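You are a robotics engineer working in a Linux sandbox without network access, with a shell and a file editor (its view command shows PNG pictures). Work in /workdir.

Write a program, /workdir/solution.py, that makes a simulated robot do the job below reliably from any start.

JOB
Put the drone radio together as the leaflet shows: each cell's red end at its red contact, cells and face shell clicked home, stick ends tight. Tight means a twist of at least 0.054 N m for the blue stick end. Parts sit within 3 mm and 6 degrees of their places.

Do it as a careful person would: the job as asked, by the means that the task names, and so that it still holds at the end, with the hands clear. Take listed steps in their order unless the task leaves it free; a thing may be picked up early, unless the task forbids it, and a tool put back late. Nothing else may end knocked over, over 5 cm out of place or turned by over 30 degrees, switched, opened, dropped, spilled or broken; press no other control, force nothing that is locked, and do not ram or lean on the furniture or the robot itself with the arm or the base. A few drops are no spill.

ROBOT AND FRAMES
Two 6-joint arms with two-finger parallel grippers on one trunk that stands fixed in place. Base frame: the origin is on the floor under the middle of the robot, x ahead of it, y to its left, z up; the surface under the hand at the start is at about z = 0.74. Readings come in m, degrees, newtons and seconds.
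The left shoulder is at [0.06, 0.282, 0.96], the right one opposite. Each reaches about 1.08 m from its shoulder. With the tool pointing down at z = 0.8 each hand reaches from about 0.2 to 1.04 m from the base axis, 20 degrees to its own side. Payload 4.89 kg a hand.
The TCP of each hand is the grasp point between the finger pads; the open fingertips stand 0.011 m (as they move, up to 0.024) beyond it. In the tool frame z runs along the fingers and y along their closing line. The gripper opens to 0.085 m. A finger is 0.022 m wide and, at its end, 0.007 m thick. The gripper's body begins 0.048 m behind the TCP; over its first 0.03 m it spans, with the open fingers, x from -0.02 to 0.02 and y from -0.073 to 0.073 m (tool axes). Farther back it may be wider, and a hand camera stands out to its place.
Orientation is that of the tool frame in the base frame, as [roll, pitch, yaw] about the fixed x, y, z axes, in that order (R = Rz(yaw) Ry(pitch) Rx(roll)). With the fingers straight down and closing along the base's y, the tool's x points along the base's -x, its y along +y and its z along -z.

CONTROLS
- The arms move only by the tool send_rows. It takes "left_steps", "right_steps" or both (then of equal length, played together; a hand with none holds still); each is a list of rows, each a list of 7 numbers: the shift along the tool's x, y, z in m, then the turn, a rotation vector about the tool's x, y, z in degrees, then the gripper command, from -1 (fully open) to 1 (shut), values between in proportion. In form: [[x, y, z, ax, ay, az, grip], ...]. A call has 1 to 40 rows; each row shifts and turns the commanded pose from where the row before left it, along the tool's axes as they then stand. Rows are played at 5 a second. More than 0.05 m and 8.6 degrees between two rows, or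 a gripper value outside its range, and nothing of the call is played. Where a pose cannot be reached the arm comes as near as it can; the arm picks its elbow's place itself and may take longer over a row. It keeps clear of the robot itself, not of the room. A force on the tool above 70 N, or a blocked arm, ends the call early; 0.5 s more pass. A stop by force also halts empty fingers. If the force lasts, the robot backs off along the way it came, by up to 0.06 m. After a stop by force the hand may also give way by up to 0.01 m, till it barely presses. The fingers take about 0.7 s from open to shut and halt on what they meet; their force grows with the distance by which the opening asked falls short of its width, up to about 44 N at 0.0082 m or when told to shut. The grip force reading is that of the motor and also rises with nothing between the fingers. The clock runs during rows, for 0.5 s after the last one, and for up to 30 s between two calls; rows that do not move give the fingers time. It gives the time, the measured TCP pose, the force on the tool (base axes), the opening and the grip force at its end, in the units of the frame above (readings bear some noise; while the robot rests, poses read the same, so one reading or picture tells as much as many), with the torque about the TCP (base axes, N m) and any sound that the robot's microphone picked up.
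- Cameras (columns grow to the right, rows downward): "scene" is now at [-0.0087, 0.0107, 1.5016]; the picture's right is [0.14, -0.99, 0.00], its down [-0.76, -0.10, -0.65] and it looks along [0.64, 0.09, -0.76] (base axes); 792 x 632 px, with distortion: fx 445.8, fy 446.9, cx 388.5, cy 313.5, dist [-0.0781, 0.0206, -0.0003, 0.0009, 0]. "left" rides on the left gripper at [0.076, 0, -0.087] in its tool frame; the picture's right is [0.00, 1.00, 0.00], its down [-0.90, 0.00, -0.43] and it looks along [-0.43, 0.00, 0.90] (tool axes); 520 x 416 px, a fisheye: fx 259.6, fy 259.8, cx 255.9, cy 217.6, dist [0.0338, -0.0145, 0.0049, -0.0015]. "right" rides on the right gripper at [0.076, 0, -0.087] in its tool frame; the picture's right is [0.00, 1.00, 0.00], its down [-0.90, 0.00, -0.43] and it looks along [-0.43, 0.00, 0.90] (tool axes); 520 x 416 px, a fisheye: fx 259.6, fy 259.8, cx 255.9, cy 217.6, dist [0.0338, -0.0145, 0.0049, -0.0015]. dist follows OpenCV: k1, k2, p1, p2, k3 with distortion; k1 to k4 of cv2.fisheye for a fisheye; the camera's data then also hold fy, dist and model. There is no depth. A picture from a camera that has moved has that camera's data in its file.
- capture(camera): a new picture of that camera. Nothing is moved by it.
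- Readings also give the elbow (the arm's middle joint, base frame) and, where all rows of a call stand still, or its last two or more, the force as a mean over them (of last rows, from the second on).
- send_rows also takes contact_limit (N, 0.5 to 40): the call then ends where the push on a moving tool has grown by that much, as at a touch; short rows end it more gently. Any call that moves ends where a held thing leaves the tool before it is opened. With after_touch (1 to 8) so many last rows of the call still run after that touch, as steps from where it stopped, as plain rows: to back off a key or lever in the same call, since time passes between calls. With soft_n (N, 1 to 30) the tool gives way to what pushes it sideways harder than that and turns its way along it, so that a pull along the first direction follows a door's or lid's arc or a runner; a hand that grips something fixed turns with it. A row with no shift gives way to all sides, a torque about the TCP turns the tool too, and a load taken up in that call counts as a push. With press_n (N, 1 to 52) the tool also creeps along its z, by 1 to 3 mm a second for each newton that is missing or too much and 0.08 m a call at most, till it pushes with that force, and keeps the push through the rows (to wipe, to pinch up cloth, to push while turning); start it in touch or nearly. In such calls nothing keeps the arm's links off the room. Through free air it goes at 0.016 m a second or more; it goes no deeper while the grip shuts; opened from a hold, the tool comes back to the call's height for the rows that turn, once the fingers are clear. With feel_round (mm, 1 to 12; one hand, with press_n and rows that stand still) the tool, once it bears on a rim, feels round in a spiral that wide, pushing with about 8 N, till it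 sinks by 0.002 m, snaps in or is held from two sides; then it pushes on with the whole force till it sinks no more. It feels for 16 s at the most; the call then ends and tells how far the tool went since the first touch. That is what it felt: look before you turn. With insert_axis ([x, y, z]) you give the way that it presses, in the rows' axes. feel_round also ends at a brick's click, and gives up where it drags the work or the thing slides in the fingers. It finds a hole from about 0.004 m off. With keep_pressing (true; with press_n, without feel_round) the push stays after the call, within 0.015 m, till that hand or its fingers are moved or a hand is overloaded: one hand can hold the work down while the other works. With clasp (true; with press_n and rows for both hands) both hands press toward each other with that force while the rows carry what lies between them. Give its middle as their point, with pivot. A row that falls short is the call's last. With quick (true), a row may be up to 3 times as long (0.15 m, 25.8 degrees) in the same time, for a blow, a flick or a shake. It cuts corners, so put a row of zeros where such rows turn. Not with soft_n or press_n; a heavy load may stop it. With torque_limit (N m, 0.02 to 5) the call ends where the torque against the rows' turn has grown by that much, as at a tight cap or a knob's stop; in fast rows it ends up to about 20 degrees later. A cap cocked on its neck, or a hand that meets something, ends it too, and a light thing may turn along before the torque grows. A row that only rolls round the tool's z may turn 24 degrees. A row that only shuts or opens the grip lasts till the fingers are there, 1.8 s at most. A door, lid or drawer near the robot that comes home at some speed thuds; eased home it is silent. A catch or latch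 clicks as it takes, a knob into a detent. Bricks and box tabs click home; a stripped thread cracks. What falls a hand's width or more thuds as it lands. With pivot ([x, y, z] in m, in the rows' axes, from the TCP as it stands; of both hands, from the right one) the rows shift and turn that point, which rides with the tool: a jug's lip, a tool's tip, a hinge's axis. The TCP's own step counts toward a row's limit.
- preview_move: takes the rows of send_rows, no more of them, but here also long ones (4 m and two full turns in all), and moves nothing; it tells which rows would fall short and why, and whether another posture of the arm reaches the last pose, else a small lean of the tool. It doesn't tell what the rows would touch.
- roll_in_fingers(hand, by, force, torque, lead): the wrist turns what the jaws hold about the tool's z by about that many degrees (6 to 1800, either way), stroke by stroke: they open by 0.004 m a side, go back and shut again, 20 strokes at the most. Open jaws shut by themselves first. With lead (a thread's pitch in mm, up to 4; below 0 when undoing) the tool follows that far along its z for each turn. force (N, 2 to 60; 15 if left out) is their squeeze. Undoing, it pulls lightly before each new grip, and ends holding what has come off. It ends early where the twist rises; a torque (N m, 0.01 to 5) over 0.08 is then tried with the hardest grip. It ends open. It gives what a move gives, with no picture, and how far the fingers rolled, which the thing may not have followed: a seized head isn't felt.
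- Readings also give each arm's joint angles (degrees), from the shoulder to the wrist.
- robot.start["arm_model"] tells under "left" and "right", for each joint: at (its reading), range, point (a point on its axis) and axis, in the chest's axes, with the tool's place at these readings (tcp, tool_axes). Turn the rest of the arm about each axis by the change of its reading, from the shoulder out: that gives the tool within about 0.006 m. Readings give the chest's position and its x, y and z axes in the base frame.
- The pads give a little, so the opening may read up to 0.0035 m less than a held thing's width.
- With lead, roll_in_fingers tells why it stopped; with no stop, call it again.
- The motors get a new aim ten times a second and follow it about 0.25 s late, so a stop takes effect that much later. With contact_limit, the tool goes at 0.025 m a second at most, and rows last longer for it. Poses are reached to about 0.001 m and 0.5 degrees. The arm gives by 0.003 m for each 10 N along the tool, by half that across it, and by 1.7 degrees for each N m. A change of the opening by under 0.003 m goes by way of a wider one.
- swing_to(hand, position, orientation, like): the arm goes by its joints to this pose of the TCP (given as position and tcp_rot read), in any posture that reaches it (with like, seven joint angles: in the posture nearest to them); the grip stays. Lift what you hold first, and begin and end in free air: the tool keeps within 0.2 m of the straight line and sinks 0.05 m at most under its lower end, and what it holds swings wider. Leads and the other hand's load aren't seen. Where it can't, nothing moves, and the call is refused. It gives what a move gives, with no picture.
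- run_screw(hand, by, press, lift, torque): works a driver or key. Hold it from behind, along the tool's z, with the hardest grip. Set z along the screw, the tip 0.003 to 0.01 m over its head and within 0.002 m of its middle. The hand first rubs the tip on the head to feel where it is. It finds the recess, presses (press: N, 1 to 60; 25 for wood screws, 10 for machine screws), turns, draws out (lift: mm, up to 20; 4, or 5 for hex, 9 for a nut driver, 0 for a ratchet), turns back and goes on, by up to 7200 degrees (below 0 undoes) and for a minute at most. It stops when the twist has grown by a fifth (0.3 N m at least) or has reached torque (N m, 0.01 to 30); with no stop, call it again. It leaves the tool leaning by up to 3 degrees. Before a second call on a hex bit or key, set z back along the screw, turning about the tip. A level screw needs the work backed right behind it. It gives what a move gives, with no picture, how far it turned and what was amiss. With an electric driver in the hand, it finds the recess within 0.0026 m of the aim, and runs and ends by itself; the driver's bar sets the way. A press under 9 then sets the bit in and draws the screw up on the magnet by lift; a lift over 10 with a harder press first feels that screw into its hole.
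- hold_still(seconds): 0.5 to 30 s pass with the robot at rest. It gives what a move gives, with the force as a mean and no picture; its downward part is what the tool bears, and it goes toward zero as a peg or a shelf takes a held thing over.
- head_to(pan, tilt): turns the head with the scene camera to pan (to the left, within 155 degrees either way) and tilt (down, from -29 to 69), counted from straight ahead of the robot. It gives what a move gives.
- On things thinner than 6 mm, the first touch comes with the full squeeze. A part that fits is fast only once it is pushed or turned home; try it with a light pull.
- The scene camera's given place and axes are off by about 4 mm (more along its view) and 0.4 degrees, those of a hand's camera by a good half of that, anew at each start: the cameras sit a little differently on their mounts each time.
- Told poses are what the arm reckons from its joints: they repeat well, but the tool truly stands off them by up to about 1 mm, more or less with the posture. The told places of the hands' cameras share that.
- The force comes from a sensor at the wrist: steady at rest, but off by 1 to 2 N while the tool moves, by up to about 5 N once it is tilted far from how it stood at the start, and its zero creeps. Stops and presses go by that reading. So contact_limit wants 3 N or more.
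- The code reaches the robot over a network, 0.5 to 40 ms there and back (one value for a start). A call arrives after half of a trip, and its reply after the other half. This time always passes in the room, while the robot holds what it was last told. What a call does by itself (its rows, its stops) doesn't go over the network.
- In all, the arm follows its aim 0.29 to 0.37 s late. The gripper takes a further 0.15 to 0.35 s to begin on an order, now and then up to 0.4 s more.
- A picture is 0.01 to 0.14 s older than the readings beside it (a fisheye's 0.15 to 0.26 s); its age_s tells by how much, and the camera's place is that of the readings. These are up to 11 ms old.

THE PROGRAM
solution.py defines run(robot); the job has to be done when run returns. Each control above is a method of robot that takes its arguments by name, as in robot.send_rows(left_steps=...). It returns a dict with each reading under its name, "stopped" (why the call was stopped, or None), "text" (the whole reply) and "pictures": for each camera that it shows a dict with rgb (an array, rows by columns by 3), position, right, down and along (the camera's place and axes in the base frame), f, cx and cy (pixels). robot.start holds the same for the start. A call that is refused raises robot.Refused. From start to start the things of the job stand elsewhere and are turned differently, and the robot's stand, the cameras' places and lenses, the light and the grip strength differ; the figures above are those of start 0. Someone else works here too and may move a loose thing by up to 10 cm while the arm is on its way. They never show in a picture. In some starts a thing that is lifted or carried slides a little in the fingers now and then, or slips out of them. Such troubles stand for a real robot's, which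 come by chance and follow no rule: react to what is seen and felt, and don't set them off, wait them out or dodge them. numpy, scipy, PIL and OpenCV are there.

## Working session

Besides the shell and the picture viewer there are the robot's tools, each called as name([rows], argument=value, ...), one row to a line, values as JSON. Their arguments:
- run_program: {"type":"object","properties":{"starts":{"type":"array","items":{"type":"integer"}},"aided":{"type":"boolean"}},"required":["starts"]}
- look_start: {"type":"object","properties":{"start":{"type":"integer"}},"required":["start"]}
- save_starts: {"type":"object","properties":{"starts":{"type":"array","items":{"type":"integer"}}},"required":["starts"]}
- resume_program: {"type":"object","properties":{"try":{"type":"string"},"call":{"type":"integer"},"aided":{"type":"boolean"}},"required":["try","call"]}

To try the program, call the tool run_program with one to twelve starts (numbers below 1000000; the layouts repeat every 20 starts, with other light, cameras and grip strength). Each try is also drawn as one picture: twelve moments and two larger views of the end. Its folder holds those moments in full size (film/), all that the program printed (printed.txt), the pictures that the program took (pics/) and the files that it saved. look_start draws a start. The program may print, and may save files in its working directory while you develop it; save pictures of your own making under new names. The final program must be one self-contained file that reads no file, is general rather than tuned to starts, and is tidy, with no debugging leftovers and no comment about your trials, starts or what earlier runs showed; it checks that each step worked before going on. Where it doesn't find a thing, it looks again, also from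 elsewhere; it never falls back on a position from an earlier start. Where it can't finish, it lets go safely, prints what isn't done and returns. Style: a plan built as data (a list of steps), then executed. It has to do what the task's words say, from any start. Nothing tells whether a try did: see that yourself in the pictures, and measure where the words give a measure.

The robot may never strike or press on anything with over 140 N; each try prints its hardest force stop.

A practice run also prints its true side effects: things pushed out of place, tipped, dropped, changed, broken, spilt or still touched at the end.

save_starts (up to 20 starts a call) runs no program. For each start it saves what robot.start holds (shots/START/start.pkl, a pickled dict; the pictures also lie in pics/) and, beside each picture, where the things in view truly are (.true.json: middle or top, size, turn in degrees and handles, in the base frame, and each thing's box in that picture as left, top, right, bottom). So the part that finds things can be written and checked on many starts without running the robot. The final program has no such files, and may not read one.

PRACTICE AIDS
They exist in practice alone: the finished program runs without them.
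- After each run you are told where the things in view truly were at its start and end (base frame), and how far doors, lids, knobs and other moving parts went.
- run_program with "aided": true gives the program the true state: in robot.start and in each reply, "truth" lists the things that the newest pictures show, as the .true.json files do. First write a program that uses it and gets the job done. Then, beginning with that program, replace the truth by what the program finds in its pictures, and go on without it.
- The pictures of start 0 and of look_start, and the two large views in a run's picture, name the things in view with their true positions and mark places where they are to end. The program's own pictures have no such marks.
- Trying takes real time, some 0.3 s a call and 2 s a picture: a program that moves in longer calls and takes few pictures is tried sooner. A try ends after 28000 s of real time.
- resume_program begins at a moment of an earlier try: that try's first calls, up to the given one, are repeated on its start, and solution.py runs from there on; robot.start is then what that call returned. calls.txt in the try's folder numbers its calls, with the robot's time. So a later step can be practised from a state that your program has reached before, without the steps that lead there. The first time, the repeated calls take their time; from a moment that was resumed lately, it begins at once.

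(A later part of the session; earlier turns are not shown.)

```bash
cd /workdir && wc -l src/*.py && cat build.sh && cat src/g_job.py
```

```text
   80 src/a_geom.py
  219 src/b_models.py
  319 src/c_vision.py
  209 src/d_kinds.py
  174 src/e_hand.py
  228 src/f_bench.py
  357 src/g_job.py
   65 src/z_dev.py
 1651 total
#!/bin/bash
cd /workdir; cat src/[a-y]_*.py > lib.py
[ "$1" = dev ] && cat lib.py src/z_dev.py $2 > solution.py
[ "$1" = final ] && cp lib.py solution.py
exit 0
# ---------------------------------------------------------------------------------------------
# The job
# ---------------------------------------------------------------------------------------------

ATTEMPTS = 20
TOUCH = 4               # N
SNUG = 0.05             # N m
TIGHT = 0.054           # N m
THREAD_PITCH = 0.7      # mm
THREAD_LENGTH = 2.5 * MM
ROLLING_GAP = 26 * MM

Grasp = namedtuple('Grasp', 'tool width opening slack')


def fingertips(grasp):
    tip = fingertip_depth(grasp.opening)
    return apply(grasp.tool, [[0, side * grasp.opening / 2, tip] for side in (1, -1)])


def sweep(grasp):
    """Points that the fingertips pass as they come down and close."""
    across = np.linspace(grasp.width / 2 + 2 * MM, grasp.opening / 2 + 7 * MM, 5)
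    along, tip = np.linspace(-11, 11, 5) * MM, fingertip_depth(grasp.opening)
    return apply(grasp.tool, list(itertools.product(along, [*across, *-across], [tip])))


def is_near(pose, seat, across, upward, degrees):
    return (apart(pose, seat) < across and abs(pose[2, 3] - seat[2, 3]) < upward
            and angle_between(pose[:3, 2], seat[:3, 2]) < degrees)


class Job(Bench):
    """Carries out the steps of the plan."""

    def __init__(self, robot):
        super().__init__(robot)
        self.refused = robot.Refused
        self.blocked = []   # pairs of places at which the fingertips have failed to take a part
        self.attempt = 0    # how many attempts at the present step have failed

    def carry_out(self, step):
        """Attempts a step until it has worked. Tells whether it has."""
        for self.attempt in range(ATTEMPTS):
            try:
                self.free_hands()
                step.action(self, step)
                return True
            except (Setback, self.refused) as setback:
                print(f'{title(step)}: {setback}')
        return False

    def free_hands(self):
        """Leaves both hands empty, open and above the work."""
        for hand in self.hands:
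            if hand.held:
                self.set_down(hand)
            if hand.lost:
                self.note(*hand.lost)
                hand.lost = None
            if hand.grip > -1:
                self.let_go(hand)

    def let_go(self, hand):
        """Opens the fingers a little, draws them back and opens them fully."""
        if hand.pinching:
            hand.open(hand.gap + 8 * MM)
        clear = hand.aim @ frame(-UP * 0.03)
        hand.move(clear, at_height(clear, max(clear[2, 3], LOOK_HEIGHT)))
        hand.open(OPEN)

    def release(self, hand):
        """Lets go of the held part, which counts as loose until it is seen in its seat."""
        self.note(hand.held.kind, hand.pose @ hand.held.pose)
        self.let_go(hand)

    # Taking a part

    def choose_grasp(self, hand, part, seat):
        """The best way to take a part, given the room around it and the way it is to be mounted."""
        kind, pose = part
        others = [body for body in self.bodies(besides=part) if apart(body.pose, pose) < 0.3]
        far_back = ramp(pose[0, 3] - self.radio[0, 3], -0.1, 0.05)
        lowest, best = np.inf, None
        for price, tool in sorted(pinches(part), key=lambda pair: pair[0]):
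            price += far_back * max(0, -tool[0, 2]) * 20 + (0.2 + far_back) * (heading_of(tool) / 90) ** 2
            if price > lowest or not (hand.reaches(tool) and hand.reaches(shifted(tool, UP * 0.08))):
                continue
            held = Part(kind, inverse(tool) @ pose)
            price += (heading_of(setting(held, seat)) / 90) ** 2 if self.suits(hand, held, seat) else 5
            width = width_of(held)
            over_table = max(0, TABLE + 1.5 * MM - apply(tool, gripper_points(width))[:, 2].min())
            slack = max(0, kind.slack - over_table)
            for rise, play in itertools.product((0, 0.5, 1), (kind.play, 5 * MM)):
                total = price + 4 * rise + 2 * (play < kind.play)
                if total < lowest:
                    raised = shifted(tool, UP * over_table) @ frame(-UP * rise * slack)
                    grasp = Grasp(raised, width, width + play, (1 - rise) * slack)
                    total += self.crowding(grasp, others)
                    if total < lowest:
                        lowest, best = total, grasp
        if best is None:
            raise Setback(f'the {kind.name} cannot be taken as it lies')
        dbg('grasp', round(lowest, 1), _ps(best.tool), 'h%.0f' % heading_of(best.tool), np.round(np.array(best[1:]) / MM, 1))
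        return best

    def crowding(self, grasp, others):
        """The price of a grasp's coming near to other things, or to one that has failed."""
        points = apply(grasp.tool, gripper_points(grasp.opening))
        room = clearance(others, points[points[:, 2] < CARRY_HEIGHT]).min()
        gaps = [min(np.linalg.norm(fingertips(grasp) - pair, axis=1).max() for pair in (tips, tips[::-1]))
                for tips in self.blocked]
        return (30 * ramp(room, 2 * MM, -2 * MM) + 15 * ramp(np.array(gaps), 12 * MM, 2 * MM).sum()
                + 20 * min(self.attempt, 3) * np.sqrt(self.obstructed(sweep(grasp)).mean()))

    def suits(self, hand, held, seat):
        """Whether a part can be mounted as it is held."""
        tool = setting(held, seat)
        fingers = apply(tool, gripper_points(width_of(held) + 6 * MM))
        return (hand.reaches(tool) and np.linalg.norm(lean_of(tool)) < 15
                and clearance(self.radio_bodies(), fingers[fingers[:, 2] < CARRY_HEIGHT]).min() > 0)

    def pick(self, hand, part, seat):
        kind, grasp = part.kind, self.choose_grasp(hand, part, seat)
        view = self.look_from(hand, grasp.tool @ frame(-UP * 0.065))
        others = self.bodies(besides=part)
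        rating, pose = rate(kind, part.pose, [view], others, (2, 2, 0.1, 0.1, 0.1, 2))
        if rating < 0.6 * kind.rating:
            pose = part.pose
            if overlap(kind, pose, [view], others) < 0.35:
                raise Setback(f'the {kind.name} has been moved')
        tool = pose @ inverse(part.pose) @ grasp.tool
        hand.open(grasp.opening)
        hand.move(tool @ frame(-UP * 0.05))
        if not hand.feel(tool, TOUCH, step=5 * MM):
            if np.linalg.norm((tool - hand.pose)[:3, 3]) > grasp.slack + MM:
                self.blocked.append(fingertips(grasp))
                raise Setback('the fingers met something')
            hand.move(hand.aim @ frame(-UP * 1.5 * MM))
        hand.shut()
        if not -4 * MM < hand.gap - grasp.width < 2 * MM:
            self.blocked.append(fingertips(grasp))
            raise Setback(f'the fingers missed the {kind.name}')
        in_tool = inverse(hand.pose) @ pose
        hand.held = Part(kind, shifted(in_tool, [0, -apply(in_tool, UP * kind.pinch)[1], 0]))
        self.forget(part)

    def weigh_up(self, hand, view):
        """Measures how the held part sits in the fingers, where it may have slid."""
        kind, in_tool = hand.held
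        pinch = frame(apply(in_tool, UP * kind.pinch))
        best = (0, None)
        for down, across, tilt in itertools.product((0, 4, 8), (0, 5, -5), (0, 10, -10)):
            slide = pinch @ frame(np.array([across, 0, down]) * MM, turn('y', tilt)) @ inverse(pinch)
            best = max(best, rate(kind, hand.pose @ slide @ in_tool, [view], self.bodies(),
                                  (2, 0.5, 2, 0.5, 4, 0.5), hand.pose[:3, :3]), key=lambda pair: pair[0])
            if best[0] > 1.2 * kind.rating:
                break
        dbg('held', round(best[0], 2), _ps(inverse(hand.pose) @ best[1] @ inverse(in_tool)) if best[0] else '')
        if best[0] < 0.7 * kind.rating:
            raise Setback(f'the {kind.name} has slid out of true')
        hand.held = Part(kind, inverse(hand.pose) @ best[1])
        return Body(kind.model, best[1])

    # Setting a part down

    def set_down(self, hand):
        """Puts the held part on bare table, the right way up as far as the hand can lean."""
        for tool in self.landings(hand):
            self.go(hand, shifted(tool, UP * 0.025), CARRY_HEIGHT + 0.015)
            hand.feel(shifted(tool, -UP * 8 * MM), TOUCH)
            dbg('landing', _ps(tool), np.round((hand.pose - tool)[:3, 3] / MM, 1), righting(hand.held))
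            if hand.pose[2, 3] < tool[2, 3] + 8 * MM:
                break
        self.release(hand)

    def landings(self, hand):
        """Poses of the tool at which the held part can be set down, best first."""
        kind, in_tool = hand.held
        lean = righting(hand.held)[0]
        points = np.r_[apply(in_tool, kind.model.lattice()), gripper_points(hand.gap + kind.play)]
        places = MAP[::3, ::3].reshape(-1, 3)
        places = places[places[:, 0] < self.radio[0, 3] + 0.02]
        room = self.free_room()
        rated = []
        for heading in (-120, -90, -60, 60, 90) if abs(lean) > 20 else (-90, -45, 0, 45, 90):
            rotation = tool_rotation(heading) @ turn('y', lean)
            offsets = points @ rotation.T
            rise = -offsets[:, 2].min()
            low = np.unique(np.round(offsets[offsets[:, 2] + rise < 0.045, :2] / MAP_STEP), axis=0) * MAP_STEP
            merit = np.minimum(room(places[:, None, :2] + low).min(1), 0.03)
            merit += np.minimum(room(places[:, :2]), 0.06) / 2
            merit -= 0.03 * np.linalg.norm(places - hand.aim[:3, 3], axis=1)
            rated += [(merit[i], frame(places[i] + UP * rise, rotation)) for i in np.argsort(-merit)[:300]]
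        tools = []
        for _, tool in sorted(rated, key=lambda pair: -pair[0]):
            handy = hand.reaches(tool) and 0.3 < hand.posture(tool_at(tool[:3, 3], LOOK_HEIGHT)).stretch < 0.68
            if handy and len(tools) < 3 and all(apart(tool, other) > 0.06 for other in tools):
                tools.append(tool)
        return tools

    # The steps

    def mount(self, step):
        """Takes a part and puts it in its place. One that is nearly there is first pushed on."""
        if self.attempt and self.radio is not None and self.is_seated(step, self.hand_for(self.radio)):
            return
        if not any(part.kind is step.kind for part in self.loose):
            self.survey()
        parts = [part for part in self.loose if part.kind is step.kind]
        if not parts:
            raise Setback(f'no loose {step.kind.name} is in sight')
        part = min(parts, key=lambda part: apart(part.pose, self.radio @ step.seat))
        hand = self.hand_for(part.pose)
        self.calibrate(hand)
        part, seat = self.sight(hand, part), self.radio @ step.seat
        self.pick(hand, part, seat)
        if not (step.clicks and self.attempt % 3 and is_near(part.pose, seat, 6 * MM, 8 * MM, 10)):
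            self.bring(hand, step)
        self.insert(hand, step)
        if not self.is_seated(step, hand):
            raise Setback('it is not home')

    def bring(self, hand, step):
        """Carries the held part to just above its seat, measuring both on the way down."""
        tool, radio = self.setting_for(hand, step), self.radio
        hides_radio = step.kind is FACE
        if hides_radio:
            tool = shifted(tool, -np.copysign(0.14, tool[0, 1]) * tool[:3, 1])
        over = self.carrying_height(hand, tool)
        self.take_stock(hand, self.look_from(hand, at_height(tool, over + hand.overhang()), over), True)
        if hides_radio and apart(radio, self.radio) < 2 * MM:
            self.radio = radio
        tool = shifted(self.setting_for(hand, step), UP * step.lead_in)
        self.take_stock(hand, self.look_from(hand, tool, self.carrying_height(hand, tool)), not hides_radio)

    def setting_for(self, hand, step):
        if not self.suits(hand, hand.held, self.radio @ step.seat):
            raise Setback(f'the {step.kind.name} has to be taken afresh')
        return setting(hand.held, self.radio @ step.seat)

    def take_stock(self, hand, view, radio_shows):
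        held = self.weigh_up(hand, view)
        if radio_shows and not self.measure_radio([view], self.mounted, [held]):
            raise Setback('the radio has been moved')

    def insert(self, hand, step):
        """Pushes the held part home, feeling for the way in if it bears on a rim."""
        tool = self.setting_for(hand, step)
        hand.sounds = ''
        hand.move(at_height(tool, min(hand.aim[2, 3], tool[2, 3] + step.lead_in - 2 * MM)))
        hand.feel(shifted(tool, -UP * 8 * MM), step.push)
        for search in ({}, {'feel_round': 3}):
            if hand.pose[2, 3] - tool[2, 3] > 2.5 * MM and 'snap' not in hand.sounds:
                hand.send([STILL] * 5, press_n=max(step.push, 8), **search)
        if step.clicks and 'snap' not in hand.sounds:
            hand.feel(shifted(hand.aim, -UP * 12 * MM), 1.6 * step.push)
        self.release(hand)

    def is_seated(self, step, hand):
        """Looks at the radio and tells whether the part of a step is in its place."""
        kind = step.kind
        before = {name: part for name, part in self.mounted.items() if name != step.name}
        after = {**before, step.name: (kind.model, step.seat)}
        views = self.find_radio(hand, [after, before])
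        self.mounted = before
        if not views:
            return False
        seat = self.radio @ step.seat
        rating, pose = rate(kind, seat, views, self.radio_bodies(), (3, 3, 5, 4, 4, 4))
        dbg('>>>', step.name, round(rating, 2), np.round(self.radio[:3,:3].T@(pose-seat)[:3, 3] / MM, 1), round(angle_between(pose[:3, 2], seat[:3, 2]),1))
        if rating < kind.rating:
            return False
        part = self.note(kind, pose)
        if is_near(pose, seat, 2.8 * MM, step.leeway, 4):
            self.forget(part)
            self.mounted = after
        return self.mounted is after

    def tighten(self, step):
        """Screws a stick end down and proves the twist that it bears."""
        if self.attempt:
            self.mount(step)
        kind, seat = step.kind, self.radio @ step.seat
        home = step._replace(seat=shifted(step.seat, -UP * THREAD_LENGTH), leeway=1.8 * MM)
        grip = apply(seat, UP * (kind.pinch - kind.depth + fingertip_depth(0) - THREAD_LENGTH))
        hand, tool = self.hand_for(seat), tool_at(grip, grip[2])
        self.go(hand, shifted(tool, UP * 0.03))
        hand.open(ROLLING_GAP)
        for _ in range(6):
            if not hand.feel(tool, TOUCH, step=5 * MM):
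                raise Setback('the fingers met something')
            reply = hand.call('roll_in_fingers', resync=True, hand=hand.side, by=720,
                              lead=THREAD_PITCH, force=15, torque=SNUG)
            hand.open(ROLLING_GAP)
            hand.move(shifted(tool, UP * 2 * MM))
            if 'twist' in reply['text'] and self.bears_twist(hand, tool):
                self.let_go(hand)
                if not self.is_seated(home, hand):
                    raise Setback('it is stiff but not down')
                return
        raise Setback('it does not come tight')

    def bears_twist(self, hand, tool):
        """Turns a stick end on in small steps, with the hardest grip, and tells whether it is tight.

        It stops when the torque is well above what is asked for; a weak grip slips sooner.
        """
        hand.move(shifted(tool, UP * MM))
        zero, twists = hand.mean_torque(10), [0]
        hand.shut()
        hand.feel(shifted(tool, -UP * 2 * MM), TOUCH)
        while len(twists) < 10 and min(twists[-2:]) < 1.3 * TIGHT:
            hand.send(hand.rows_to(hand.aim @ frame(rotation=turn('z', 2.5)), MM))
            twists.append(hand.mean_torque(4) - zero)
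        dbg('twists', np.round(twists, 3), 'F', hand.gap)
        hand.open(ROLLING_GAP)
        return min(twists[-2:]) >= 1.3 * TIGHT or np.mean(twists[3:]) >= TIGHT


Step = namedtuple('Step', 'action name kind seat leeway lead_in push clicks')


def seat(x, y, z, rotation=np.eye(3)):
    """A part's place in the back shell, in millimetres."""
    return frame(np.array([x, y, z]) * MM, rotation)


PLAN = [
    Step(Job.mount, 'first cell', CELLS, seat(40, -31, 17, turn('y', 90)), 2 * MM, 18 * MM, 12, True),
    Step(Job.mount, 'second cell', CELLS, seat(-40, -31, 17, turn('y', 90)), 2 * MM, 18 * MM, 12, True),
    Step(Job.mount, 'first gimbal', GIMBALS, seat(48, 22, 4.5), 3 * MM, 14 * MM, 8, False),
    Step(Job.mount, 'second gimbal', GIMBALS, seat(-48, 22, 4.5), 3 * MM, 14 * MM, 8, False),
    Step(Job.mount, 'face shell', FACE, seat(0, 0, 14.2), 1.5 * MM, 24 * MM, 12, True),
    Step(Job.mount, 'first stick end', ENDS, seat(48, 22, 43.5), 3.5 * MM, 11 * MM, 5, False),
    Step(Job.tighten, 'first stick end', ENDS, seat(48, 22, 43.5), 3.5 * MM, 11 * MM, 5, False),
    Step(Job.mount, 'second stick end', ENDS, seat(-48, 22, 43.5), 3.5 * MM, 11 * MM, 5, False),
    Step(Job.tighten, 'second stick end', ENDS, seat(-48, 22, 43.5), 3.5 * MM, 11 * MM, 5, False),
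]


def title(step):
    return f'{step.action.__name__} the {step.name}'


def run(robot):
    job = Job(robot)
    undone = list(PLAN)
    while undone and job.carry_out(undone[0]):
        undone.pop(0)
    try:
        job.free_hands()
        for hand in job.hands:
            job.park(hand)
    except (Setback, robot.Refused) as setback:
        print(f'The hands could not be drawn clear: {setback}')
    print('Not done: ' + ', '.join(map(title, undone)) if undone else 'The radio is together.')
```

```bash
cd /workdir && cat src/f_bench.py
```

```text
# ---------------------------------------------------------------------------------------------
# The bench
# ---------------------------------------------------------------------------------------------

PARKING = {'left': (0.35, 0.52, 1.08), 'right': (0.35, -0.52, 1.08)}
SURVEY = [(0.50, 0.38), (0.64, 0.38), (0.64, 0.18), (0.50, 0.18),
          (0.50, -0.02), (0.64, -0.02), (0.64, -0.20), (0.50, -0.20)]
SURVEY_SHIFTS = [(0, 0), (0.05, 0.08), (-0.09, -0.07), (0.04, -0.09)]
SURVEY_HEIGHT = TABLE + 0.26
LOOK_HEIGHT = TABLE + 0.105
CARRY_HEIGHT = TABLE + 0.066
LOW_HEIGHT = TABLE + 0.035
ASIDE = np.array([-0.035, 0.035, 0.0])
NEARBY = 0.13
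MAP_STEP = 4 * MM
MAP = np.mgrid[WORK_AREA[0][0]:WORK_AREA[1][0]:MAP_STEP, WORK_AREA[0][1]:WORK_AREA[1][1]:MAP_STEP,
               TABLE:TABLE + 1][..., 0].transpose(1, 2, 0)


def tool_at(xy, z, heading=0):
    return frame([xy[0], xy[1], z], tool_rotation(heading))


def around(xy, reach):
    return np.subtract(xy[:2], reach), np.add(xy[:2], reach)


class Bench:
    """The hands, and what they have seen: the radio, the parts in it and the loose ones."""

    def __init__(self, robot):
        self.hands = [Hand(robot, side) for side in SHOULDERS]
        self.radio = None
        self.mounted = {BACK.name: (BACK_SHELL, np.eye(4))}
        self.loose = []
        self.bare = None    # which points of the MAP are table with nothing but loose parts on it
        self.close_views = []
        self.shifts = itertools.cycle(SURVEY_SHIFTS)

    def radio_bodies(self):
        return [Body(model, self.radio @ place) for model, place in self.mounted.values()]

    def bodies(self, besides=None):
        return self.radio_bodies() + [body_of(part) for part in self.loose if part is not besides]

    def forget(self, part):
        self.loose = [other for other in self.loose if other is not part]

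    def note(self, kind, pose):
        """Notes a loose part, in place of any of its kind that was thought to be there."""
        self.loose = [other for other in self.loose if other.kind is not kind
                      or np.linalg.norm((middle_of(*other) - middle_of(kind, pose))[:2]) > 12 * MM]
        self.loose.append(Part(kind, pose))
        return self.loose[-1]

    def hand_for(self, pose):
        for hand in self.hands:
            if hand.reaches(tool_at(pose[:3, 3], LOOK_HEIGHT + 0.07)):
                return hand
        raise Setback('it is out of reach')

    def park(self, hand):
        goal = tool_at(PARKING[hand.side], PARKING[hand.side][2])
        if apart(hand.aim, goal) > 0.02:
            hand.move(at_height(hand.aim, max(hand.aim[2, 3], SURVEY_HEIGHT)), goal, step=0.04)

    def go(self, hand, goal, over=CARRY_HEIGHT):
        """Takes a hand to a pose, over all that lies on the table and in front of the leaflet."""
        for other in self.hands:
            if other is not hand:
                self.park(other)
        frontier = 1.0 if self.radio is None else self.radio[0, 3] + 0.07
        hand.travel(goal, over + hand.overhang(), frontier)

    def carrying_height(self, hand, goal):
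        """The height at which a part clears all on its way. Low is best: a cell may roll far."""
        points = np.concatenate([apply(pose, model.lattice(3)) for model, pose in self.bodies()])
        tall = points[points[:, 2] > LOW_HEIGHT - 5 * MM, None, :2]
        way = np.linspace(hand.aim[:2, 3], goal[:2, 3], 12)
        return LOW_HEIGHT if np.all(np.linalg.norm(tall - way, axis=-1) > 0.085) else CARRY_HEIGHT

    def look_from(self, hand, goal, over=CARRY_HEIGHT):
        self.go(hand, goal, over)
        return hand.look()

    def look_twice(self, hand, xy, height=LOOK_HEIGHT):
        """Two close views of a place."""
        above = tool_at(xy, height)
        return [self.look_from(hand, pose) for pose in (shifted(above, ASIDE), above)]

    def survey(self):
        """Looks the whole table over, each time from other places, for the radio and the parts."""
        hand, shift = self.hands[0], next(self.shifts)
        stations = [tool_at(np.add(xy, shift), SURVEY_HEIGHT) for xy in SURVEY]
        views = [self.look_from(hand, pose) for pose in stations if hand.reaches(pose)]
        if not self.spot_radio(views, WORK_AREA, [self.mounted]) and self.radio is None:
            raise Setback('the radio is not in sight')
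        self.calibrate(hand)
        self.loose = []
        for kind, count in ((FACE, 1), (GIMBALS, 2), (CELLS, 2), (ENDS, 2)):
            count -= sum(model is kind.model for model, _ in self.mounted.values())
            for fallen in (False, True):
                found = sightings(kind, views, WORK_AREA, self.bodies(), fallen, 10) if count else []
                for rating, pose in found[:count]:
                    if rating > 0.65 * kind.rating:
                        self.note(kind, pose)
                        count -= 1
        self.map_table(views)

    def map_table(self, views):
        points = MAP.reshape(-1, 3)
        bare = sum(view.sees(points) * (view.shows_table(points) - 0.65) for view in views) > 0
        bare |= clearance([body_of(part) for part in self.loose], points) < 14 * MM
        self.bare = cv2.medianBlur(bare.reshape(MAP.shape[:2]).astype(np.uint8), 3)

    def free_room(self):
        """A function that tells how far places are from anything that is not bare table."""
        taken = clearance(self.bodies(), MAP.reshape(-1, 3) + UP * 8 * MM) < 8 * MM
        bare = np.pad(self.bare & ~taken.reshape(self.bare.shape), 1)
        room = cv2.distanceTransform(bare, cv2.DIST_L2, 3) * MAP_STEP

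        def room_at(places):
            cells = np.round((places - WORK_AREA[0]) / MAP_STEP).astype(int) + 1
            return room[tuple(np.moveaxis(np.clip(cells, 0, np.array(room.shape) - 1), -1, 0))]
        return room_at

    def obstructed(self, points):
        """At which points the close views show neither table nor any part, but something else."""
        points = (points + np.array([[[x, y, 0]] for x in (-MM, MM) for y in (-MM, MM)])).reshape(-1, 3)
        free, strange = False, False
        for view in self.close_views:
            eye, seen, table = view.pose[:3, 3], view.sees(points), view.shows_table(points)
            free |= seen & table
            strange |= seen & ~table & (cast(self.bodies(), eye, unit(points - eye))[2] < 0)
        return (strange & ~free).reshape(4, -1).all(axis=0)

    def spot_radio(self, views, area, builds):
        """Searches an area for the radio, in any of its possible builds. Tells whether it is there."""
        fits = []
        for parts in builds:
            kind, rise = (FACE, parts[FACE.name][1][2, 3]) if FACE.name in parts else (BACK, 0)
            spots = [(score, pose, view) for view in views
                     for score, pose in spot(kind, view, area, kind.attitudes, floor=TABLE + rise)[:2]]
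            fits += [fit(parts.values(), at_height(pose, TABLE), [view], ON_TABLE)
                     for _, pose, view in sorted(spots, key=lambda found: -found[0])[:6]]
        return self.adopt(max(fits, key=lambda result: result.quality, default=Fit(None)))

    def measure_radio(self, views, parts, others=()):
        """Brings the radio's pose up to date. Tells whether it is still about where it was."""
        return self.adopt(fit(parts.values(), self.radio, views, ON_TABLE, others))

    def adopt(self, result):
        good = result.quality > 0.45
        if good:
            self.radio = result.pose
        return good

    def find_radio(self, hand, builds):
        """Two close views in which the radio has been measured; none if it cannot be made out."""
        self.calibrate(hand)
        for _ in range(2):
            place = self.radio[:3, 3]
            views = self.look_twice(hand, place)
            if any(self.measure_radio(views, parts) for parts in builds):
                return views
            views += self.look_twice(hand, place - [0.04, 0, 0], SURVEY_HEIGHT - 0.04)
            if not self.spot_radio(views, around(place, NEARBY), builds):
                break
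        return []

    def calibrate(self, hand):
        """Learns from views of the radio how a hand's camera sits on its mount."""
        if hand.calibrated:
            return
        above = self.radio[:3, 3]
        if hand.camera.hue is None:
            self.look_from(hand, tool_at(above - [0.12, 0.15, 0], SURVEY_HEIGHT))
        stations = [tool_at(above + ASIDE, LOOK_HEIGHT + 0.03)]
        stations += [tool_at(above, LOOK_HEIGHT + 0.01, heading) for heading in (-80, 80, 0)]
        views = [self.look_from(hand, pose) for pose in stations]
        self.spot_radio(views[-1:], around(above, NEARBY), [self.mounted])
        result = fit(self.mounted.values(), self.radio, views, ON_TABLE, calibrate=hand.camera,
                     reaches=(9, 9, 7, 5, 4, 3, 2, 2, 2))
        if result.quality < 0.68:
            hand.camera.correction = np.zeros(6)
            raise Setback('the views of the radio do not agree')
        self.radio, hand.calibrated = result.pose, True

    def look_along(self, hand, pose):
        """A view of one end of a lying stick end, from as low as what stands around it allows."""
        middle, heading = middle_of(ENDS, pose), bearing(pose[:3, 2] * np.copysign(1, pose[0, 2]))
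        for lean, back in ((-30, 0), (-15, 0.03), (0, 0.06)):
            tool = frame(middle, tool_rotation(heading) @ turn('y', lean)) @ frame([back, 0, -0.095])
            eye = (tool @ CAMERA_MOUNT)[:3, 3]
            if hand.reaches(tool) and clearance(self.bodies(), np.linspace(eye, middle, 40)[:-3]).min() > 6 * MM:
                break
        return self.look_from(hand, tool)

    def way_round(self, hand, pose, views):
        """Tells the ends of a stick end apart."""
        if abs(pose[2, 2]) > 0.95:
            rotation = turn('x', 0 if pose[2, 2] > 0 else 180)
            pose, freedom = frame(middle_of(ENDS, pose) - rotation @ STICK_END.middle, rotation), ENDS.freedom
        else:
            views, freedom = views + [self.look_along(hand, pose)], ANYHOW
        pose = rate(ENDS, pose, views, self.bodies(), freedom)[1]
        return rate(ENDS, hole_first(pose, views), views, self.bodies(), freedom)[1]

    def sight(self, hand, part):
        """Finds and measures a loose part from close by, also if it was moved or has fallen."""
        self.forget(part)
        kind, xy = part.kind, middle_of(*part)
        for height in (LOOK_HEIGHT, LOOK_HEIGHT + 0.06):
            views = self.close_views = self.look_twice(hand, xy, height)
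            found = sightings(kind, views, around(xy, NEARBY), self.bodies(), most=4)
            if not found or found[0][0] < 1.35 * kind.rating:
                found += sightings(kind, views, around(xy, NEARBY), self.bodies(), True, 4)
                found.append(rate(kind, part.pose, views, self.bodies(), ANYHOW, exposure=EXPOSURE))
            rating, pose = max(found, key=lambda pair: pair[0], default=(0, part.pose))
            close = np.linalg.norm((middle_of(kind, pose) - xy)[:2]) < 0.03
            if rating > kind.rating and (close or height > LOOK_HEIGHT):
                return self.note(kind, self.way_round(hand, pose, views) if kind is ENDS else pose)
            if rating > 0.6 * kind.rating:
                xy = middle_of(kind, pose)
        self.loose = [other for other in self.loose if other.kind is not kind]
        raise Setback(f'the {kind.name} is not where it was')
```

```bash
cd /workdir && cat src/c_vision.py
```

```text
# ---------------------------------------------------------------------------------------------
# Pictures
# ---------------------------------------------------------------------------------------------

WOOD = np.array([172, 147, 115], np.float32)
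WORK_AREA = ((0.30, -0.36), (0.93, 0.52))


def camera_pose(picture):
    axes = np.column_stack([picture['right'], picture['down'], picture['along']])
    return frame(picture['position'], Rotation.from_matrix(axes).as_matrix())


@dataclass
class Camera:
    """What is learnt about a camera: the table's hue in it and how it truly sits on its mount."""
    hue: np.ndarray = None
    correction: np.ndarray = field(default_factory=lambda: np.zeros(6))


class View:
    """A picture, balanced on the wood of the table. Blinds are bodies that block the sight."""

    def __init__(self, picture, camera, blinds=()):
        self.camera, self.blinds = camera, list(blinds)
        self.told = camera_pose(picture)
        self.fisheye = picture['model'] == 'fisheye'
        self.focal = np.array([picture['f'], picture['fy']])
        self.centre = np.array([picture['cx'], picture['cy']])
        self.dist = picture['dist']
        self.image = self._balanced(picture['rgb'].astype(np.float32))

    @property
    def pose(self):
        return nudged(self.told, self.camera.correction, self.told[:3, :3])

    def _balanced(self, rgb):
        smooth = cv2.blur(rgb, (3, 3)) + 1
        if self.camera.hue is None:
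            (x0, y0), (x1, y1) = WORK_AREA
            grid = np.mgrid[x0:x1:0.01, y0:y1 - 0.2:0.01, TABLE:TABLE + 1].reshape(3, -1).T
            hues = -np.diff(np.log(self.sample(smooth, self.project(grid)) + 1e-3), axis=-1)
            hues = hues[(hues[:, 1] > 0.16) & (hues[:, 0] > 0) & (hues[:, 0] < 0.32)]
            near = np.linalg.norm(hues[:, None] - hues[::10], axis=-1) < 0.04
            self.camera.hue = np.median(hues[near[:, near.sum(0).argmax()]], axis=0)
        hues = -np.diff(np.log(smooth), axis=-1)
        wood = (np.linalg.norm(hues - self.camera.hue, axis=-1) < 0.07) & (smooth[..., 1] > 50)
        level = np.median(smooth[wood, 1]) if wood.mean() > 0.02 else WOOD[1]
        tint = np.exp([self.camera.hue[0], 0, -self.camera.hue[1]])
        return (rgb * WOOD / (level * tint)).astype(np.float32)

    def project(self, points, pose=None):
        local = apply(inverse(self.pose if pose is None else pose), points)
        k = self.dist
        if self.fisheye:
            radius = np.hypot(local[..., 0], local[..., 1]) + 1e-12
            theta = np.arctan2(radius, local[..., 2])
            scale = theta * np.polyval([k[3], k[2], k[1], k[0], 1], theta ** 2) / radius
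            return local[..., :2] * scale[..., None] * self.focal + self.centre
        x, y = np.moveaxis(local[..., :2] / np.maximum(local[..., 2:], 1e-3), -1, 0)
        square = x * x + y * y
        scale = np.polyval([k[4], k[1], k[0], 1], square)
        bent = [x * scale + 2 * k[2] * x * y + k[3] * (square + 2 * x * x),
                y * scale + 2 * k[3] * x * y + k[2] * (square + 2 * y * y)]
        return np.stack(bent, -1) * self.focal + self.centre

    @staticmethod
    def sample(image, pixels):
        """The image at an array of pixel positions."""
        flat = pixels.reshape(-1, 2).astype(np.float32)
        padded = np.resize(flat, (len(flat) // 256 + 1, 256, 2))
        values = cv2.remap(image, padded, None, cv2.INTER_LINEAR).reshape(-1, 3)
        return values[:len(flat)].reshape(pixels.shape[:-1] + (3,))

    def sees(self, points):
        """Which of the points are in the picture and not behind a blind."""
        pose, pixels = self.pose, self.project(points)
        rays = unit(points - pose[:3, 3])
        inside = np.all((pixels > 3) & (pixels < np.array(self.image.shape[1::-1]) - 4), axis=-1)
        inside &= rays @ pose[:3, 2] > np.cos(np.radians(59))
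        depth = cast(self.blinds, pose[:3, 3], rays[inside])[0]
        inside[inside] = depth > np.linalg.norm(points[inside] - pose[:3, 3], axis=-1)
        return inside

    def shows_table(self, points):
        """At which points the picture has the hue of the bare table."""
        colours = self.sample(cv2.blur(self.image, (3, 3)), self.project(points)) + 1
        off_hue = np.linalg.norm(np.diff(np.log(colours / WOOD), axis=-1), axis=-1)
        return (off_hue < 0.08) & (colours[..., 1] > 60)

    def shades(self, points):
        """For each of the SHADES, how surely the picture shows it at each point."""
        red, green, blue = np.moveaxis(self.sample(self.image, self.project(points)) + 5, -1, 0)
        light = (red + green + blue) / 3
        warmth, greenness = (red - blue) / light, (green - np.maximum(red, blue)) / green
        plain = ramp(np.abs(warmth), 0.3, 0.15) * ramp(greenness, 0.2, 0.1)
        return {RED: ramp((red - np.maximum(green, blue)) / red, 0.3, 0.5) * ramp(red, 50, 80),
                GREEN: ramp(greenness, 0.08, 0.22),
                BLUE: ramp((blue - red) / blue, 0.25, 0.5) * ramp(green / red, 0.9, 1.2),
                BLACK: ramp(light, 95, 70) * np.maximum(plain, ramp(light, 55, 40)),
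                WHITE: ramp(light, 90, 125) * plain}


# ---------------------------------------------------------------------------------------------
# Finding parts
# ---------------------------------------------------------------------------------------------

def grid_about(centre, counts, step, z):
    """A level grid of points that reaches so many steps from a centre along x and along y."""
    x, y = np.meshgrid(*[c + np.arange(-n, n + 1) * step for c, n in zip(centre, counts)],
                       indexing='ij')
    return np.stack([x, y, np.full_like(x, z)], -1)


def resting(model, rotation, xy, floor=TABLE):
    """The pose of a model whose middle is over xy and whose lowest point is on the floor."""
    middle = rotation @ model.middle
    return frame([xy[0] - middle[0], xy[1] - middle[1], floor - model.lowest(rotation)], rotation)


def shades_of(bodies, eye, grid):
    """The shades in which the bodies cover a grid of points, seen from the eye."""
    return SHADE_OF[cast(bodies, eye, unit(grid.reshape(-1, 3) - eye))[1]].reshape(grid.shape[:2])


def likeness(kind, pose, eye, grid, maps):
    """For each shift of a pose, how much more of each shade is where it belongs than elsewhere."""
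    shade = shades_of([Body(kind.model, pose)], eye, grid)
    region = cv2.dilate((shade != NONE).astype(np.uint8), np.ones((7, 7), np.uint8)) > 0
    scores = []
    for wanted, seen in maps.items():
        inside, outside = shade == wanted, region & (shade != wanted) & (shade != STEEL)
        weight = inside / max(inside.sum(), 4) - outside / outside.sum()
        scores.append(cv2.matchTemplate(seen, weight.astype(np.float32), cv2.TM_CCORR))
    return np.mean(scores, axis=0)


def spot(kind, view, area, attitudes, known=(), floor=TABLE):
    """Rough poses, as (score, pose), at which a picture shows a kind of part within an area.

    The area is searched tile by tile, since a part looks different from each direction.
    """
    eye, step, z = view.pose[:3, 3], kind.grain, floor + kind.level
    low, size = np.array(area[0]), np.subtract(area[1], area[0])
    tiles = np.ceil(size / (kind.tile * (eye[2] - z))).astype(int)
    search = np.ceil(size / tiles / 2 / step).astype(int)
    margin = np.full(2, int((kind.model.radius + 8 * MM) / step))
    spots = []
    for tile in np.ndindex(*tiles):
        centre = low + (np.array(tile) + 0.5) * size / tiles
        grid = grid_about(centre, margin + search, step, z)
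        maps = view.shades(grid)
        if min(maps[shade].sum() for shade in kind.shades) < 4:
            continue
        seen = view.sees(grid.reshape(-1, 3)).reshape(grid.shape[:2])
        explained = shades_of(known, eye, grid)
        maps = {s: (maps[s] * (seen & (explained != s))).astype(np.float32) for s in kind.shades}
        if min(shade_map.sum() for shade_map in maps.values()) < 4:
            continue
        grid = grid_about(centre, margin, step, z)
        poses = [resting(kind.model, attitude, centre, floor) for attitude in attitudes]
        scores = np.array([likeness(kind, pose, eye, grid, maps) for pose in poses])
        best = scores.max(0)
        peaks = (best >= cv2.dilate(best, np.ones((7, 7), np.uint8))) & (best > 0.2)
        for i, j in np.argwhere(peaks):
            shift = np.array([i - search[0], j - search[1], 0]) * step
            spots.append((best[i, j], shifted(poses[scores[:, i, j].argmax()], shift)))
    return distinct(kind, spots)


def middle_of(kind, pose):
    return apply(pose, kind.model.middle)


def distinct(kind, rated):
    """The best of each cluster of (score, pose) pairs, best first."""
    kept = []
    for score, pose in sorted(rated, key=lambda pair: -pair[0]):
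        gaps = [np.linalg.norm(middle_of(kind, pose) - middle_of(kind, p)) for _, p in kept]
        if min(gaps, default=1) > 1.6 * kind.model.half.min():
            kept.append((score, pose))
    return kept


# ---------------------------------------------------------------------------------------------
# Measuring poses
# ---------------------------------------------------------------------------------------------

Edges = namedtuple('Edges', 'points normals found weights finishes')
Fit = namedtuple('Fit', 'pose quality edges', defaults=(0.0, 0))
BLUR_DOUBT = 0.4  # pixels by which blur may swell or shrink all patches of one finish


def trace(view, bodies, others, reach):
    """Finds the bodies' visible edges in a picture, up to reach pixels from where they belong."""
    eye = view.pose[:3, 3]
    points, tangents = [], []
    for model, pose in bodies:
        local_points, local_tangents = model.outline(apply(inverse(pose), eye))
        points.append(apply(pose, local_points))
        tangents.append(local_tangents @ pose[:3, :3].T)
    points, tangents = np.concatenate(points), np.concatenate(tangents)
    sight = points - eye
    distance = np.linalg.norm(sight, axis=1)
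    across = unit(np.cross(sight, tangents)) * (distance / view.focal[0])[:, None]
    offsets = np.array([-1.8, -0.3, 0.3, 1.8])
    probes = points + offsets[:, None, None] * across
    depth, finish, owner = (values.reshape(4, -1) for values in cast(
        list(bodies) + list(others), eye, unit(probes.reshape(-1, 3) - eye)))
    lead, second = np.minimum(finish[1], finish[2]), np.maximum(finish[1], finish[2])
    usable = (SHADE_OF[lead] != SHADE_OF[second]) & EDGE_MIX[lead].any(axis=1)
    usable &= (finish[0] == finish[1]) & (finish[2] == finish[3])
    usable &= np.minimum(depth[1], depth[2]) > distance - 5 * MM
    usable &= np.any((owner[1:3] >= 0) & (owner[1:3] < len(bodies)), axis=0)
    usable &= np.abs(np.sum(unit(sight) * tangents, axis=1)) < 0.95
    for side in (-3, 3):
        usable[usable] = view.sees((points + side * across)[usable])
    if not usable.any():
        return Edges(np.zeros((0, 3)), np.zeros((0, 2)), np.zeros((0, 2)), np.zeros(0), lead[:0])
    across *= np.where(finish[2] == lead, 1, -1)[:, None]
    points, tangents, across, lead = points[usable], tangents[usable], across[usable], lead[usable]

    pixels = view.project(points)
    along = unit(view.project(points + 0.2 * MM * tangents) - pixels)
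    normals = along[:, ::-1] * [1, -1]
    normals *= np.sign(np.sum((view.project(points + across) - pixels) * normals, 1))[:, None]
    steps = np.arange(-reach - 1.5, reach + 1.6, 0.5)
    spots = (pixels[:, None, None] + steps[:, None, None] * normals[:, None, None]
             + np.array([-1, 0, 1])[:, None] * along[:, None, None])
    profile = np.einsum('nsc,nc->ns', view.sample(view.image, spots).mean(2), EDGE_MIX[lead])
    slope = (profile[:, 4:] + profile[:, 3:-1] - profile[:, 1:-3] - profile[:, :-4]) / 3
    steps = steps[2:-2]
    before, here, after = slope[:, :-2], slope[:, 1:-1], slope[:, 2:]
    merit = here * ((here >= before) & (here > after)) * np.exp(-0.5 * (steps[1:-1] / reach) ** 2)
    pick = np.arange(len(merit)), merit.argmax(1)
    bend = np.maximum(2 * here[pick] - before[pick] - after[pick], 1e-6)
    offset = steps[1:-1][pick[1]] + np.clip(0.25 * (after[pick] - before[pick]) / bend, -0.5, 0.5)
    return Edges(points, normals, pixels + offset[:, None] * normals, ramp(merit[pick], 3, 12), lead)


def misses(view, edges, motion=np.eye(4), camera=None):
    """Pixels by which the model's edges, moved by a motion, miss those that were found."""
    return np.sum((view.project(apply(motion, edges.points), camera) - edges.found) * edges.normals, 1)


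def fit(parts, pose, views, freedom, others=(), axes=np.eye(3), calibrate=None,
        reaches=(7, 7, 5, 4, 3, 2, 2, 2)):
    """Refines the pose of rigidly joined parts until their edges lie on those in the views.

    freedom gives the doubt in the first guess: three shifts (mm) and three turns (degrees) in
    the given axes. With calibrate, the mount of that camera is refined along with the pose.
    """
    doubt = np.r_[np.array(freedom[:3]) * MM, np.radians(freedom[3:])]
    state = np.zeros(6)
    if calibrate:
        doubt = np.r_[doubt, [3 * MM, 3 * MM, 6 * MM], [np.radians(0.4)] * 3]
        state = np.r_[state, calibrate.correction]
    guess = pose
    for reach in reaches:
        bodies = [Body(model, pose @ place) for model, place in parts]
        traced = [(view, trace(view, bodies, others, reach)) for view in views]

        def errors(trial):
            motion = nudged(guess, trial[:6], axes) @ inverse(pose)
            return np.concatenate([
                misses(view, edges, motion,
                       nudged(view.told, trial[6:], view.told[:3, :3]) if calibrate else None)
                for view, edges in traced])

        strength = np.concatenate([edges.weights for _, edges in traced])
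        if len(strength) < 8:
            return Fit(guess)
        error = errors(state)
        jacobian = np.column_stack([(errors(state + 1e-5 * e) - error) / 1e-5
                                    for e in np.eye(len(state))])
        blur = np.eye(len(FINISHES))[np.concatenate([edges.finishes for _, edges in traced])]
        jacobian = np.column_stack([jacobian, blur])
        prior = np.r_[doubt, np.full(len(FINISHES), BLUR_DOUBT)] ** -2
        change = np.zeros(len(prior))
        for _ in range(5):
            weight = strength / (1 + ((error + jacobian @ change) / (0.25 * reach)) ** 2)
            normal = jacobian.T @ (weight[:, None] * jacobian) + np.diag(prior)
            pull = prior * np.r_[state, np.zeros(len(FINISHES))]
            change = -np.linalg.solve(normal, jacobian.T @ (weight * error) + pull)
        state = state + change[:len(state)]
        pose = nudged(guess, state[:6], axes)
        if calibrate:
            calibrate.correction = state[6:]
    return Fit(pose, np.mean(strength * (np.abs(error + jacobian @ change) < 1)), len(strength))


class Patch:
    """What a view shows about a place, sampled for comparing with poses of a kind of part."""

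    def __init__(self, kind, view, middle, known, margin=12 * MM, coarseness=0.5):
        self.kind, self.eye, self.step = kind, view.pose[:3, 3], kind.grain * coarseness
        grid = grid_about(middle[:2], [int((kind.model.radius + margin) / self.step)] * 2, self.step, middle[2])
        points, self.shape = grid.reshape(-1, 3), grid.shape[:2]
        self.rays, self.seen, self.maps = unit(points - self.eye), view.sees(points), view.shades(points)
        self.depth, self.finish, _ = cast(known, self.eye, self.rays)

    def resemblance(self, pose):
        """The overlap, from 0 to 1, of the part's shades in the picture with where a pose puts them."""
        depth, finish, _ = cast([Body(self.kind.model, pose)], self.eye, self.rays)
        own = depth < self.depth
        finish = np.where(own, finish, self.finish)
        away = cv2.distanceTransform((~own).reshape(self.shape).astype(np.uint8), cv2.DIST_L2, 3)
        usable = (away.ravel() * self.step < 10 * MM) & self.seen & (finish != STEEL)
        if np.sum(usable & own) < 0.3 * max(1, np.sum(own & (finish != STEEL))):
            return np.nan
        scores = []
        for shade in self.kind.shades:
            due, shown = SHADE_OF[finish] == shade, self.maps[shade]
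            inside, outside = usable & due & own, usable & ~due & (own | np.isinf(self.depth))
            if inside.sum() * self.step ** 2 > 2 * self.kind.grain ** 2:
                scores.append(shown[inside].sum() / (inside.sum() + shown[outside].sum()))
        return np.mean(scores) if scores else np.nan
```

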